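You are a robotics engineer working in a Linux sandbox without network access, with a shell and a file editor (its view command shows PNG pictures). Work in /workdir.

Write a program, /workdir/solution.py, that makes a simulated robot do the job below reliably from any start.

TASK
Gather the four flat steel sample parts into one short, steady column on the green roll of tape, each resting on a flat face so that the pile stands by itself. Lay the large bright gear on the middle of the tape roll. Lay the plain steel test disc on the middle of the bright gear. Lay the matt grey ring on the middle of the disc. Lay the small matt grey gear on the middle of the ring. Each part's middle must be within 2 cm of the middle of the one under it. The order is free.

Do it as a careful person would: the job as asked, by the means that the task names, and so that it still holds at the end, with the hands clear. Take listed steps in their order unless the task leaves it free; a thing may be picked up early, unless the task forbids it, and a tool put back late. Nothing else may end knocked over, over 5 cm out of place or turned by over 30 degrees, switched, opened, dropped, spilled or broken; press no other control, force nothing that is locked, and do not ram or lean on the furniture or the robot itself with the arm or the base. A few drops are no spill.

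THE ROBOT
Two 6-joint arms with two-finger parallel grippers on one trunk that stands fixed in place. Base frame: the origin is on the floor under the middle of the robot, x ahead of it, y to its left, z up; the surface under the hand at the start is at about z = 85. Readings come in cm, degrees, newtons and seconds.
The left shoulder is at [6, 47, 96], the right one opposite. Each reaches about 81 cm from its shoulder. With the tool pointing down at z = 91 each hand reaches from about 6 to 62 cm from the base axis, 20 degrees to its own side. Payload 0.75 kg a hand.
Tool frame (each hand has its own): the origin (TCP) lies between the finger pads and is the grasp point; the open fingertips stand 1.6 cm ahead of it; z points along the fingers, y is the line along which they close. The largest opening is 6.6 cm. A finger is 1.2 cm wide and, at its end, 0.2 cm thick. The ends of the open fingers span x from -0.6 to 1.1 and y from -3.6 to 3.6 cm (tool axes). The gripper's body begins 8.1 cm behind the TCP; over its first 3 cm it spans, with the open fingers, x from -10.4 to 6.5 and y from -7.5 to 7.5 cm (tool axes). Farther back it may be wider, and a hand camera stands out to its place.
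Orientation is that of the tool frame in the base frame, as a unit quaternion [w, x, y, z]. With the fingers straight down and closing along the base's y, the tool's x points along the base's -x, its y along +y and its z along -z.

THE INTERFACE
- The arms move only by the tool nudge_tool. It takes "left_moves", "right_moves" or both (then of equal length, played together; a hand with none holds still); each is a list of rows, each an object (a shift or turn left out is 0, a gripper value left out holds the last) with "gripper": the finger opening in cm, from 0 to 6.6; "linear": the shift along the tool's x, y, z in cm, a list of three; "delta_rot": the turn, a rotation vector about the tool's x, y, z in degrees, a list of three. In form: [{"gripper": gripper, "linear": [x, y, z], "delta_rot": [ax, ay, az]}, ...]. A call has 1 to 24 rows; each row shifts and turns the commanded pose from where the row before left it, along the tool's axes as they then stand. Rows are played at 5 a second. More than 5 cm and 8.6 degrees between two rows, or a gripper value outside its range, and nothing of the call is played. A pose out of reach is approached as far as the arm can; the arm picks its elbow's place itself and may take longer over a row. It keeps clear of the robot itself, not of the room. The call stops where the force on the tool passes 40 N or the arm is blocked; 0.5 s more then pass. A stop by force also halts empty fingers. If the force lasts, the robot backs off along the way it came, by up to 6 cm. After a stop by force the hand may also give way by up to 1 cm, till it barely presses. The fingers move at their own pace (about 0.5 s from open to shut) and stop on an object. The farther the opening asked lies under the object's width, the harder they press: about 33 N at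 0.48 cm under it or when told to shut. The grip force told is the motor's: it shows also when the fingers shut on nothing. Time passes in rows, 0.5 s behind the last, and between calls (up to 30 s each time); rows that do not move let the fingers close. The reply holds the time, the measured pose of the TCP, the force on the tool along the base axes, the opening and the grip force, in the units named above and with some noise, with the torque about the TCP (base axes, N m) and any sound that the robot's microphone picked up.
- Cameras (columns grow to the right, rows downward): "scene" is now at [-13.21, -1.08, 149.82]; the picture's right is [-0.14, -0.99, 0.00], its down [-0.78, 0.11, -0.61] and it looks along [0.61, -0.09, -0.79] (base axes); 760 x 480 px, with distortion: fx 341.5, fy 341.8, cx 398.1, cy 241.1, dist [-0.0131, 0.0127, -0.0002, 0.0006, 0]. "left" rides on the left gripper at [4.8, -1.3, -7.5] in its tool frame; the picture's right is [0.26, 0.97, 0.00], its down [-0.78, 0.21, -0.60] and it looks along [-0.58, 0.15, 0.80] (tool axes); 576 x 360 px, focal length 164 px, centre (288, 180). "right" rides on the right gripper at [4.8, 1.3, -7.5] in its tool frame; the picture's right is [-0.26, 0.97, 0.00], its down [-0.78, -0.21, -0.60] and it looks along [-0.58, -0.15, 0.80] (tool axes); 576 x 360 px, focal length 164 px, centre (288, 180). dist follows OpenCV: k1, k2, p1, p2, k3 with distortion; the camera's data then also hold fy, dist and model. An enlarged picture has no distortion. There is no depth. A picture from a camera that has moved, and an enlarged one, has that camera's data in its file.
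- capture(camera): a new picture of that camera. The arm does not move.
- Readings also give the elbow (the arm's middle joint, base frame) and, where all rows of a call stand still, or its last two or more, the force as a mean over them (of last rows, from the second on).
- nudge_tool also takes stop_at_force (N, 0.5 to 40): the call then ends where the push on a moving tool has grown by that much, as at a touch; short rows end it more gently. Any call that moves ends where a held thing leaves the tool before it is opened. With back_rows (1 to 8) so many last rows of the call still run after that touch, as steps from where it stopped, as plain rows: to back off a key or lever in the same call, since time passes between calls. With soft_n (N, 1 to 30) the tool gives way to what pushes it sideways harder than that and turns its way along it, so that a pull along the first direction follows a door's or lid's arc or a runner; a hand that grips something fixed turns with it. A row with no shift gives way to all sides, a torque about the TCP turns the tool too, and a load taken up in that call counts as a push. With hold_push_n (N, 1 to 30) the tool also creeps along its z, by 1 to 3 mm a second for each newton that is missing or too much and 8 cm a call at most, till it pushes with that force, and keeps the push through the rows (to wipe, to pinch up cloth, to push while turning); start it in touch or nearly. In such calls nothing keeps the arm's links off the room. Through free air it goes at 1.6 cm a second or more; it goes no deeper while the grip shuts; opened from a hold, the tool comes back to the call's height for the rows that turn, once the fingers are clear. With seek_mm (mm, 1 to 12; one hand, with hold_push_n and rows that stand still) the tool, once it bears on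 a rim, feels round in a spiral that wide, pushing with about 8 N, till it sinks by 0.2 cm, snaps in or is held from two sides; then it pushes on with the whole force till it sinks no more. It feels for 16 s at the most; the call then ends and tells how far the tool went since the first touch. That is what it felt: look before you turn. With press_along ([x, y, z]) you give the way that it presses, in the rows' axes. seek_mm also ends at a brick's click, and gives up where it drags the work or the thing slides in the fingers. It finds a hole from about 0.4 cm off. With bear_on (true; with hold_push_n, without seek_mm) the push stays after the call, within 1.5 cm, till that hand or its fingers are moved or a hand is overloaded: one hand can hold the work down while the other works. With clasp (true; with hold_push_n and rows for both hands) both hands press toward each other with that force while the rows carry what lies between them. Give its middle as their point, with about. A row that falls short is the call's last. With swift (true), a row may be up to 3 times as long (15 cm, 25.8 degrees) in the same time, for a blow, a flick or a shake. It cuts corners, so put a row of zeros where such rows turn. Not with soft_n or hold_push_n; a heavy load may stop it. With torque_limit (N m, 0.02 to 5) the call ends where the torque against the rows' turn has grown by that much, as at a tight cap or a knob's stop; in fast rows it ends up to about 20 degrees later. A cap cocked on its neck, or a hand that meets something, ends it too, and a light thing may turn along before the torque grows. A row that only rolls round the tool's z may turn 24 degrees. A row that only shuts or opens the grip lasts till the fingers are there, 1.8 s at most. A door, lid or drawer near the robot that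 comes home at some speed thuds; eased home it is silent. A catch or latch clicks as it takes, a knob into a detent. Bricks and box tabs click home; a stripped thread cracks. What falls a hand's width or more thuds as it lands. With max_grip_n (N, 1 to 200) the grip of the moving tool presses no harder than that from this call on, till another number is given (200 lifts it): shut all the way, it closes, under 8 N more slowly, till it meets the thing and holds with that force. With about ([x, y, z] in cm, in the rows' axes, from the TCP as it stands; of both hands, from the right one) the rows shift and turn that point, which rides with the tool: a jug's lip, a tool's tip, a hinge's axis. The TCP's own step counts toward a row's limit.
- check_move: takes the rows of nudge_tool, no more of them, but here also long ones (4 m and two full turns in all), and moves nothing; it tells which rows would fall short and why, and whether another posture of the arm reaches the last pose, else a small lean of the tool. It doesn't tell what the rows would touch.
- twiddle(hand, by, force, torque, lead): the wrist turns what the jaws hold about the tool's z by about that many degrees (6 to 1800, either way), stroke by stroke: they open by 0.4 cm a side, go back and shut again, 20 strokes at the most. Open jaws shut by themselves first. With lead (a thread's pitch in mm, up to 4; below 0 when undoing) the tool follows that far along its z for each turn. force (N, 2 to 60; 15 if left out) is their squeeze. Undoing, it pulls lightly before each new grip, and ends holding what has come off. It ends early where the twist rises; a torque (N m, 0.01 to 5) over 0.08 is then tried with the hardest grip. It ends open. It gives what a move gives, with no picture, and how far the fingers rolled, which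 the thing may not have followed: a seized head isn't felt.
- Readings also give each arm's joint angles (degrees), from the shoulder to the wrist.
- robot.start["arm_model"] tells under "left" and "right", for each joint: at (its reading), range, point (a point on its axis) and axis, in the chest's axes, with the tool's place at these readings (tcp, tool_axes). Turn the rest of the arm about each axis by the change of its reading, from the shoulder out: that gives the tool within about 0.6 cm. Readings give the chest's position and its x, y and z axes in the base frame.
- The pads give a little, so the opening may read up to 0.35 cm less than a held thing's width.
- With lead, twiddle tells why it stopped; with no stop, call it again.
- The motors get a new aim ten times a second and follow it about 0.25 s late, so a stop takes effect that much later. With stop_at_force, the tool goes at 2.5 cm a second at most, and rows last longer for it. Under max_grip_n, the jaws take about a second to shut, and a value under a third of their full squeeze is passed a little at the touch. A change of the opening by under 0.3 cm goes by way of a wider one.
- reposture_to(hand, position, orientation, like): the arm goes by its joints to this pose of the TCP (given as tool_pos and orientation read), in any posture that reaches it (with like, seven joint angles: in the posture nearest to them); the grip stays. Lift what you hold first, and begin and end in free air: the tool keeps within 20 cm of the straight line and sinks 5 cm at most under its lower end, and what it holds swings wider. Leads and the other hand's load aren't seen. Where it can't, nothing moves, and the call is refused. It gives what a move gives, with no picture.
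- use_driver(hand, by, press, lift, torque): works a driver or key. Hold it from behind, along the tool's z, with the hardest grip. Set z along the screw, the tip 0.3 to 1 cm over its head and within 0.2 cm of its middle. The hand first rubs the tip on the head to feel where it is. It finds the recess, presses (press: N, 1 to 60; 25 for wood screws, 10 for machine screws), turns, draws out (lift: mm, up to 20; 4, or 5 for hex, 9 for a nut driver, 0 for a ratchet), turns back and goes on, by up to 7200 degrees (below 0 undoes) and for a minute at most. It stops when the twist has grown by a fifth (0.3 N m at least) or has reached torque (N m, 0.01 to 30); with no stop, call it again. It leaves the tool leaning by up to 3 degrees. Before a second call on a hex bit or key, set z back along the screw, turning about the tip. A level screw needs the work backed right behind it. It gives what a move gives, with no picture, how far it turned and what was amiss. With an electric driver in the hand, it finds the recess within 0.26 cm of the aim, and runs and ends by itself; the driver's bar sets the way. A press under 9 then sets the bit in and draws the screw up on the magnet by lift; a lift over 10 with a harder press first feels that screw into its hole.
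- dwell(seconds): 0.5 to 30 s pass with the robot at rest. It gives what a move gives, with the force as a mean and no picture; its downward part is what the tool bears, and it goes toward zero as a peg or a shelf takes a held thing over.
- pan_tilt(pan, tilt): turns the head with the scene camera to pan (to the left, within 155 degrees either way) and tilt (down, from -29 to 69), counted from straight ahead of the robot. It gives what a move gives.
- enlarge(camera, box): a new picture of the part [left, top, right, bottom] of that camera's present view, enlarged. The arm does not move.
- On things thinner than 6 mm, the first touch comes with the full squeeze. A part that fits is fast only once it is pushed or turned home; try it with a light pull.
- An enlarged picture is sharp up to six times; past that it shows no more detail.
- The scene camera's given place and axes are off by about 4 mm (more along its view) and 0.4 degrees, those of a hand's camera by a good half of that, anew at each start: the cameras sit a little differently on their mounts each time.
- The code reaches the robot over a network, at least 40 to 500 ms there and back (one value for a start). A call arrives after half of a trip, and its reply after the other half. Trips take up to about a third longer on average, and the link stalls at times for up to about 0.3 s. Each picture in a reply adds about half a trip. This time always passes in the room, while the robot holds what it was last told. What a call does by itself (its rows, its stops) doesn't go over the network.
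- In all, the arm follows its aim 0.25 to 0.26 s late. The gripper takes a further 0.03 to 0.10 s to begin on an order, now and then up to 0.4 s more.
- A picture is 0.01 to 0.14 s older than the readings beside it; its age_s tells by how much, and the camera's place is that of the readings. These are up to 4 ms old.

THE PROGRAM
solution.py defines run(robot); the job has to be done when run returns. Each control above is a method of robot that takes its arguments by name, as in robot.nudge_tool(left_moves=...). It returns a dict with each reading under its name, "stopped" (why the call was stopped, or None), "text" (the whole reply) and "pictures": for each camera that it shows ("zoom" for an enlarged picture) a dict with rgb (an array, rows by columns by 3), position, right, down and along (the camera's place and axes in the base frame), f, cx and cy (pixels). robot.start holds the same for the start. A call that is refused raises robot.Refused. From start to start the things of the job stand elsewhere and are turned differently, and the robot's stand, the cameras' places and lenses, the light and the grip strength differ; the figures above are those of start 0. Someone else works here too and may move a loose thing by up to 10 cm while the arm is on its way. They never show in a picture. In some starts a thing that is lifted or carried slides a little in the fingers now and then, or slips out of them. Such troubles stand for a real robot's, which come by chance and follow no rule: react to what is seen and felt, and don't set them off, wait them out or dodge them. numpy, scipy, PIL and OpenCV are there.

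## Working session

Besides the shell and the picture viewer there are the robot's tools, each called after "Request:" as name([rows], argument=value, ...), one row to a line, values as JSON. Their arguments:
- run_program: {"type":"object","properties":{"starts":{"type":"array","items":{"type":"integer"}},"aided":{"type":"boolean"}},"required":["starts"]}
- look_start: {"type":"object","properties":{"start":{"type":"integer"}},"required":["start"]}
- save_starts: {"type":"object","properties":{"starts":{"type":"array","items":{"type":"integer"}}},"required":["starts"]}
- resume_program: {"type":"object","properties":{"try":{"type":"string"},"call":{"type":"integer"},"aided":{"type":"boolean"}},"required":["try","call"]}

Start 0 reads:
time: 0.0
left_tool_pos: [33.67, 10.93, 101.88]
left_orientation: [-0.004, 0.001, 1.0, 0.005]
left_wrist_force: [-0.2, 0.0, 0.0]
left_wrist_torque: [0.02, 0.0, 0.0]
left_gripper_width: 6.61
left_grasp_force: 0.1
left_joint angles: [52.5, 19.8, 0.0, 70.9, 0.1, 90.1, 52.4]
left_elbow: [15.77, 34.53, 122.08]
right_tool_pos: [30.95, -17.27, 111.12]
right_orientation: [-0.004, -0.001, 1.0, -0.004]
right_wrist_force: [-0.8, -0.8, -0.5]
right_wrist_torque: [-0.01, 0.01, 0.0]
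right_gripper_width: 6.6
right_grasp_force: 0.1
right_joint angles: [50.0, 7.2, 0.0, 71.2, 0.0, 102.3, 49.9]
right_elbow: [12.03, -39.57, 125.07]
chest position: [0.01, 0.0, 96.0]
chest axes: [[1.0, -0.0002, 0.0], [0.0002, 1.0, 0.0], [0.0, 0.0, 1.0]]
head pan, tilt: [-8.2, 52.2]
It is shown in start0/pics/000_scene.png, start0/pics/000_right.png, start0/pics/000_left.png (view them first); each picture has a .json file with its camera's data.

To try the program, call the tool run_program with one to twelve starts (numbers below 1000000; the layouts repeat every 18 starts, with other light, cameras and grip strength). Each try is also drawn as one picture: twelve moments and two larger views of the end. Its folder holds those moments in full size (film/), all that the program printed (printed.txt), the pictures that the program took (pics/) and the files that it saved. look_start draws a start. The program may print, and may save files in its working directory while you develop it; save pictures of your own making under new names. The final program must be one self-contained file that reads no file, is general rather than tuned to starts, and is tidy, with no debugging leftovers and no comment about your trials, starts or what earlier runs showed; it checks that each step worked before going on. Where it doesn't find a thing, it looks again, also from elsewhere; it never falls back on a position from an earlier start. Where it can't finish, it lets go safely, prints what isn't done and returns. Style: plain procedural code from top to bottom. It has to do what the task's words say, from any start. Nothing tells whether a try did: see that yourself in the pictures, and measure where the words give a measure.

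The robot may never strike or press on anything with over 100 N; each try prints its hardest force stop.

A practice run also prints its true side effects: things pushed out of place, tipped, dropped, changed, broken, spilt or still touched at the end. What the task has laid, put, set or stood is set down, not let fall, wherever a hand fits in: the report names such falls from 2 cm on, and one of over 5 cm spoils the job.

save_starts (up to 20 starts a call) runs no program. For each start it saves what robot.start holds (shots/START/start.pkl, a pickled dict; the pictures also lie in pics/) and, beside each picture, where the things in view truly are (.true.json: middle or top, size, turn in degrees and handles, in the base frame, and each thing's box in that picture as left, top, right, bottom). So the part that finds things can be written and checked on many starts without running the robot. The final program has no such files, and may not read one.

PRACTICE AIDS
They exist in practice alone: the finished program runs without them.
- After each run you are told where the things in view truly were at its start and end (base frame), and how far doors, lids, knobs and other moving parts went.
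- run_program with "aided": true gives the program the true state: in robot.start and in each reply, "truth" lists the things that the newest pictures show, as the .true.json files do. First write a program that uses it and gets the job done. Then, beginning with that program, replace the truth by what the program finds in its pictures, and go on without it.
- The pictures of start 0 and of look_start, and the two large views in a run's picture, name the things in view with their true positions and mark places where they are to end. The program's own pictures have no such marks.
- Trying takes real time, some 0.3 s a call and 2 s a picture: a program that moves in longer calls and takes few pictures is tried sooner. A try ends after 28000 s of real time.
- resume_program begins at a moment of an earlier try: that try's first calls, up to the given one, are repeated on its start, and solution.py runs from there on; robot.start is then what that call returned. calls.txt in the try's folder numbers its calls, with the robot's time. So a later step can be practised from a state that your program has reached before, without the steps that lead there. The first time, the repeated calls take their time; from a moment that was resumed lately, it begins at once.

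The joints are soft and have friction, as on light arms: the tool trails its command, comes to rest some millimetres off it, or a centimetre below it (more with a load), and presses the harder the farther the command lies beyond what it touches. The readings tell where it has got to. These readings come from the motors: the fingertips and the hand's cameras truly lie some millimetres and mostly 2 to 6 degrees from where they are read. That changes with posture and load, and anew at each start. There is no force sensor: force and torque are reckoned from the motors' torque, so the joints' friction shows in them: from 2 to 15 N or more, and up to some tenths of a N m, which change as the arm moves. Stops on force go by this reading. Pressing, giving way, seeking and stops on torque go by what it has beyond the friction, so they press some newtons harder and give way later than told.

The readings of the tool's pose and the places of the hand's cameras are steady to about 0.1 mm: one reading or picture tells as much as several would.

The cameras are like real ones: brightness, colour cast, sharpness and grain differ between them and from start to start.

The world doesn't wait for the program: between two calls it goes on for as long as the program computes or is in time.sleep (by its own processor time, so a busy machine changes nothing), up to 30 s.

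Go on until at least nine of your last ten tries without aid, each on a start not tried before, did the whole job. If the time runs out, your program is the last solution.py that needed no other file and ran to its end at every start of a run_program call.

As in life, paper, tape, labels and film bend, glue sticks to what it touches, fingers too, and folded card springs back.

```bash
cd /workdir; ls -laR . | head -50; for f in start0/pics/*.json; do echo $f; cat $f; echo; done; nproc; python3 -c "import cv2, scipy, numpy; print(cv2.__version__, scipy.__version__, numpy.__version__)"; pip list 2>/dev/null
```

```text
.:
total 16
drwxr-xr-x  4 agent agent 4096 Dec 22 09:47 .
drwxr-xr-x 22 root  root  4096 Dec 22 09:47 ..
drwxr-xr-x  2 agent agent 4096 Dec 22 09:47 pics
drwxr-xr-x  3 agent agent 4096 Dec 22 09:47 start0

./pics:
total 8
drwxr-xr-x 2 agent agent 4096 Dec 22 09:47 .
drwxr-xr-x 4 agent agent 4096 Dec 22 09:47 ..

./start0:
total 12
drwxr-xr-x 3 agent agent 4096 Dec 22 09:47 .
drwxr-xr-x 4 agent agent 4096 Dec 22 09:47 ..
drwxr-xr-x 2 agent agent 4096 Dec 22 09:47 pics

./start0/pics:
total 992
drwxr-xr-x 2 agent agent   4096 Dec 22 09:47 .
drwxr-xr-x 3 agent agent   4096 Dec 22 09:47 ..
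-rw-r--r-- 1 agent agent    194 Jan  1  1970 000_left.json
-rw-r--r-- 1 agent agent 255089 Jan  1  1970 000_left.png
-rw-r--r-- 1 agent agent    197 Jan  1  1970 000_right.json
-rw-r--r-- 1 agent agent 261681 Jan  1  1970 000_right.png
-rw-r--r-- 1 agent agent    277 Jan  1  1970 000_scene.json
-rw-r--r-- 1 agent agent 474152 Jan  1  1970 000_scene.png
start0/pics/000_left.json
{"position": [28.91, 9.67, 109.24], "right": [-0.2547, 0.9669, 0.0134], "down": [0.7814, 0.1976, 0.5919], "along": [0.5697, 0.1612, -0.8059], "f": 164.1, "cx": 288.0, "cy": 180.0, "age_s": 0.03}
start0/pics/000_right.json
{"position": [26.21, -16.08, 118.58], "right": [0.2547, 0.967, -0.0091], "down": [0.7798, -0.1999, 0.5934], "along": [0.572, -0.1583, -0.8048], "f": 164.1, "cx": 288.0, "cy": 180.0, "age_s": 0.039}
start0/pics/000_scene.json
{"position": [-13.21, -1.08, 149.82], "right": [-0.1434, -0.9897, 0.0], "down": [-0.7822, 0.1133, -0.6127], "along": [0.6063, -0.0878, -0.7904], "f": 341.5, "cx": 398.1, "cy": 241.1, "fy": 341.8, "dist": [-0.0131, 0.0127, -0.0002, 0.0006, 0], "model": "radial", "age_s": 0.041}
2
4.12.0 1.16.1 2.3.5
```

View /workdir/start0/pics/000_scene.png

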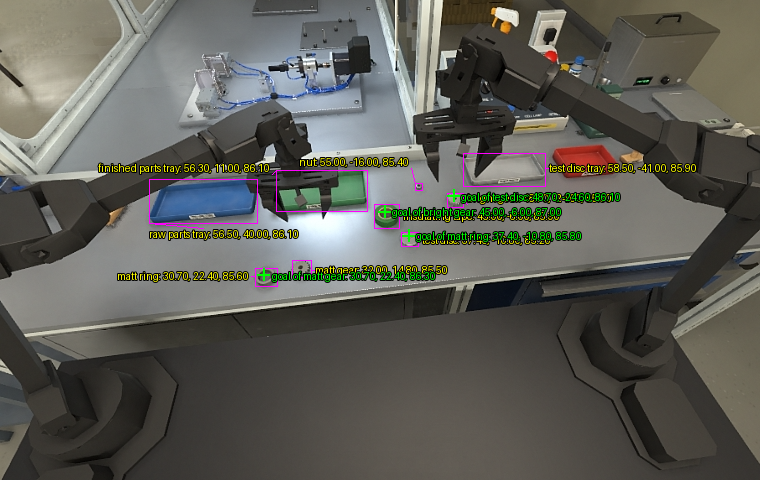

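View /workdir/start0/pics/000_right.png

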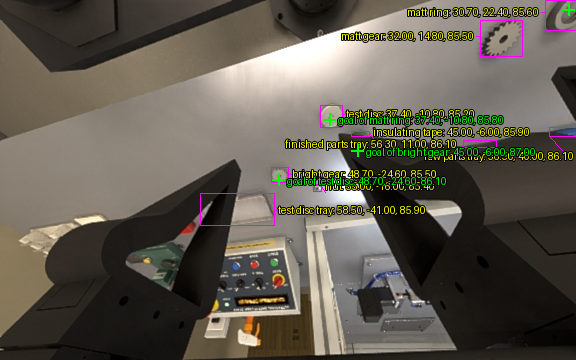

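View /workdir/start0/pics/000_left.png

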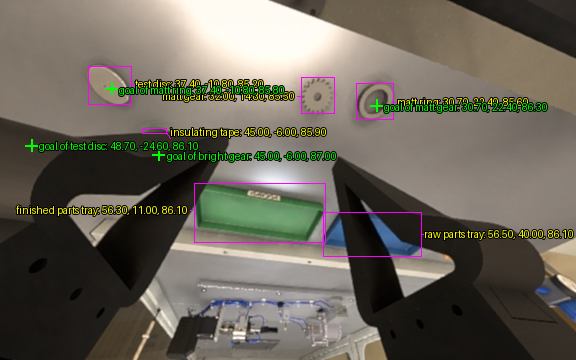

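Request:
save_starts(starts=[0,1,2,3,4,5,6,7,8,9,10,11,12,13,14,15,16,17])

```text
shots/0: start.pkl, pics/000_scene.true.json, pics/000_right.true.json, pics/000_left.true.json
shots/1: start.pkl, pics/000_scene.true.json, pics/000_right.true.json, pics/000_left.true.json
shots/2: start.pkl, pics/000_scene.true.json, pics/000_right.true.json, pics/000_left.true.json
shots/3: start.pkl, pics/000_scene.true.json, pics/000_right.true.json, pics/000_left.true.json
shots/4: start.pkl, pics/000_scene.true.json, pics/000_right.true.json, pics/000_left.true.json
shots/5: start.pkl, pics/000_scene.true.json, pics/000_right.true.json, pics/000_left.true.json
shots/6: start.pkl, pics/000_scene.true.json, pics/000_right.true.json, pics/000_left.true.json
shots/7: start.pkl, pics/000_scene.true.json, pics/000_right.true.json, pics/000_left.true.json
shots/8: start.pkl, pics/000_scene.true.json, pics/000_right.true.json, pics/000_left.true.json
shots/9: start.pkl, pics/000_scene.true.json, pics/000_right.true.json, pics/000_left.true.json
shots/10: start.pkl, pics/000_scene.true.json, pics/000_right.true.json, pics/000_left.true.json
shots/11: start.pkl, pics/000_scene.true.json, pics/000_right.true.json, pics/000_left.true.json
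shots/12: start.pkl, pics/000_scene.true.json, pics/000_right.true.json, pics/000_left.true.json
shots/13: start.pkl, pics/000_scene.true.json, pics/000_right.true.json, pics/000_left.true.json
shots/14: start.pkl, pics/000_scene.true.json, pics/000_right.true.json, pics/000_left.true.json
shots/15: start.pkl, pics/000_scene.true.json, pics/000_right.true.json, pics/000_left.true.json
shots/16: start.pkl, pics/000_scene.true.json, pics/000_right.true.json, pics/000_left.true.json
shots/17: start.pkl, pics/000_scene.true.json, pics/000_right.true.json, pics/000_left.true.json
```

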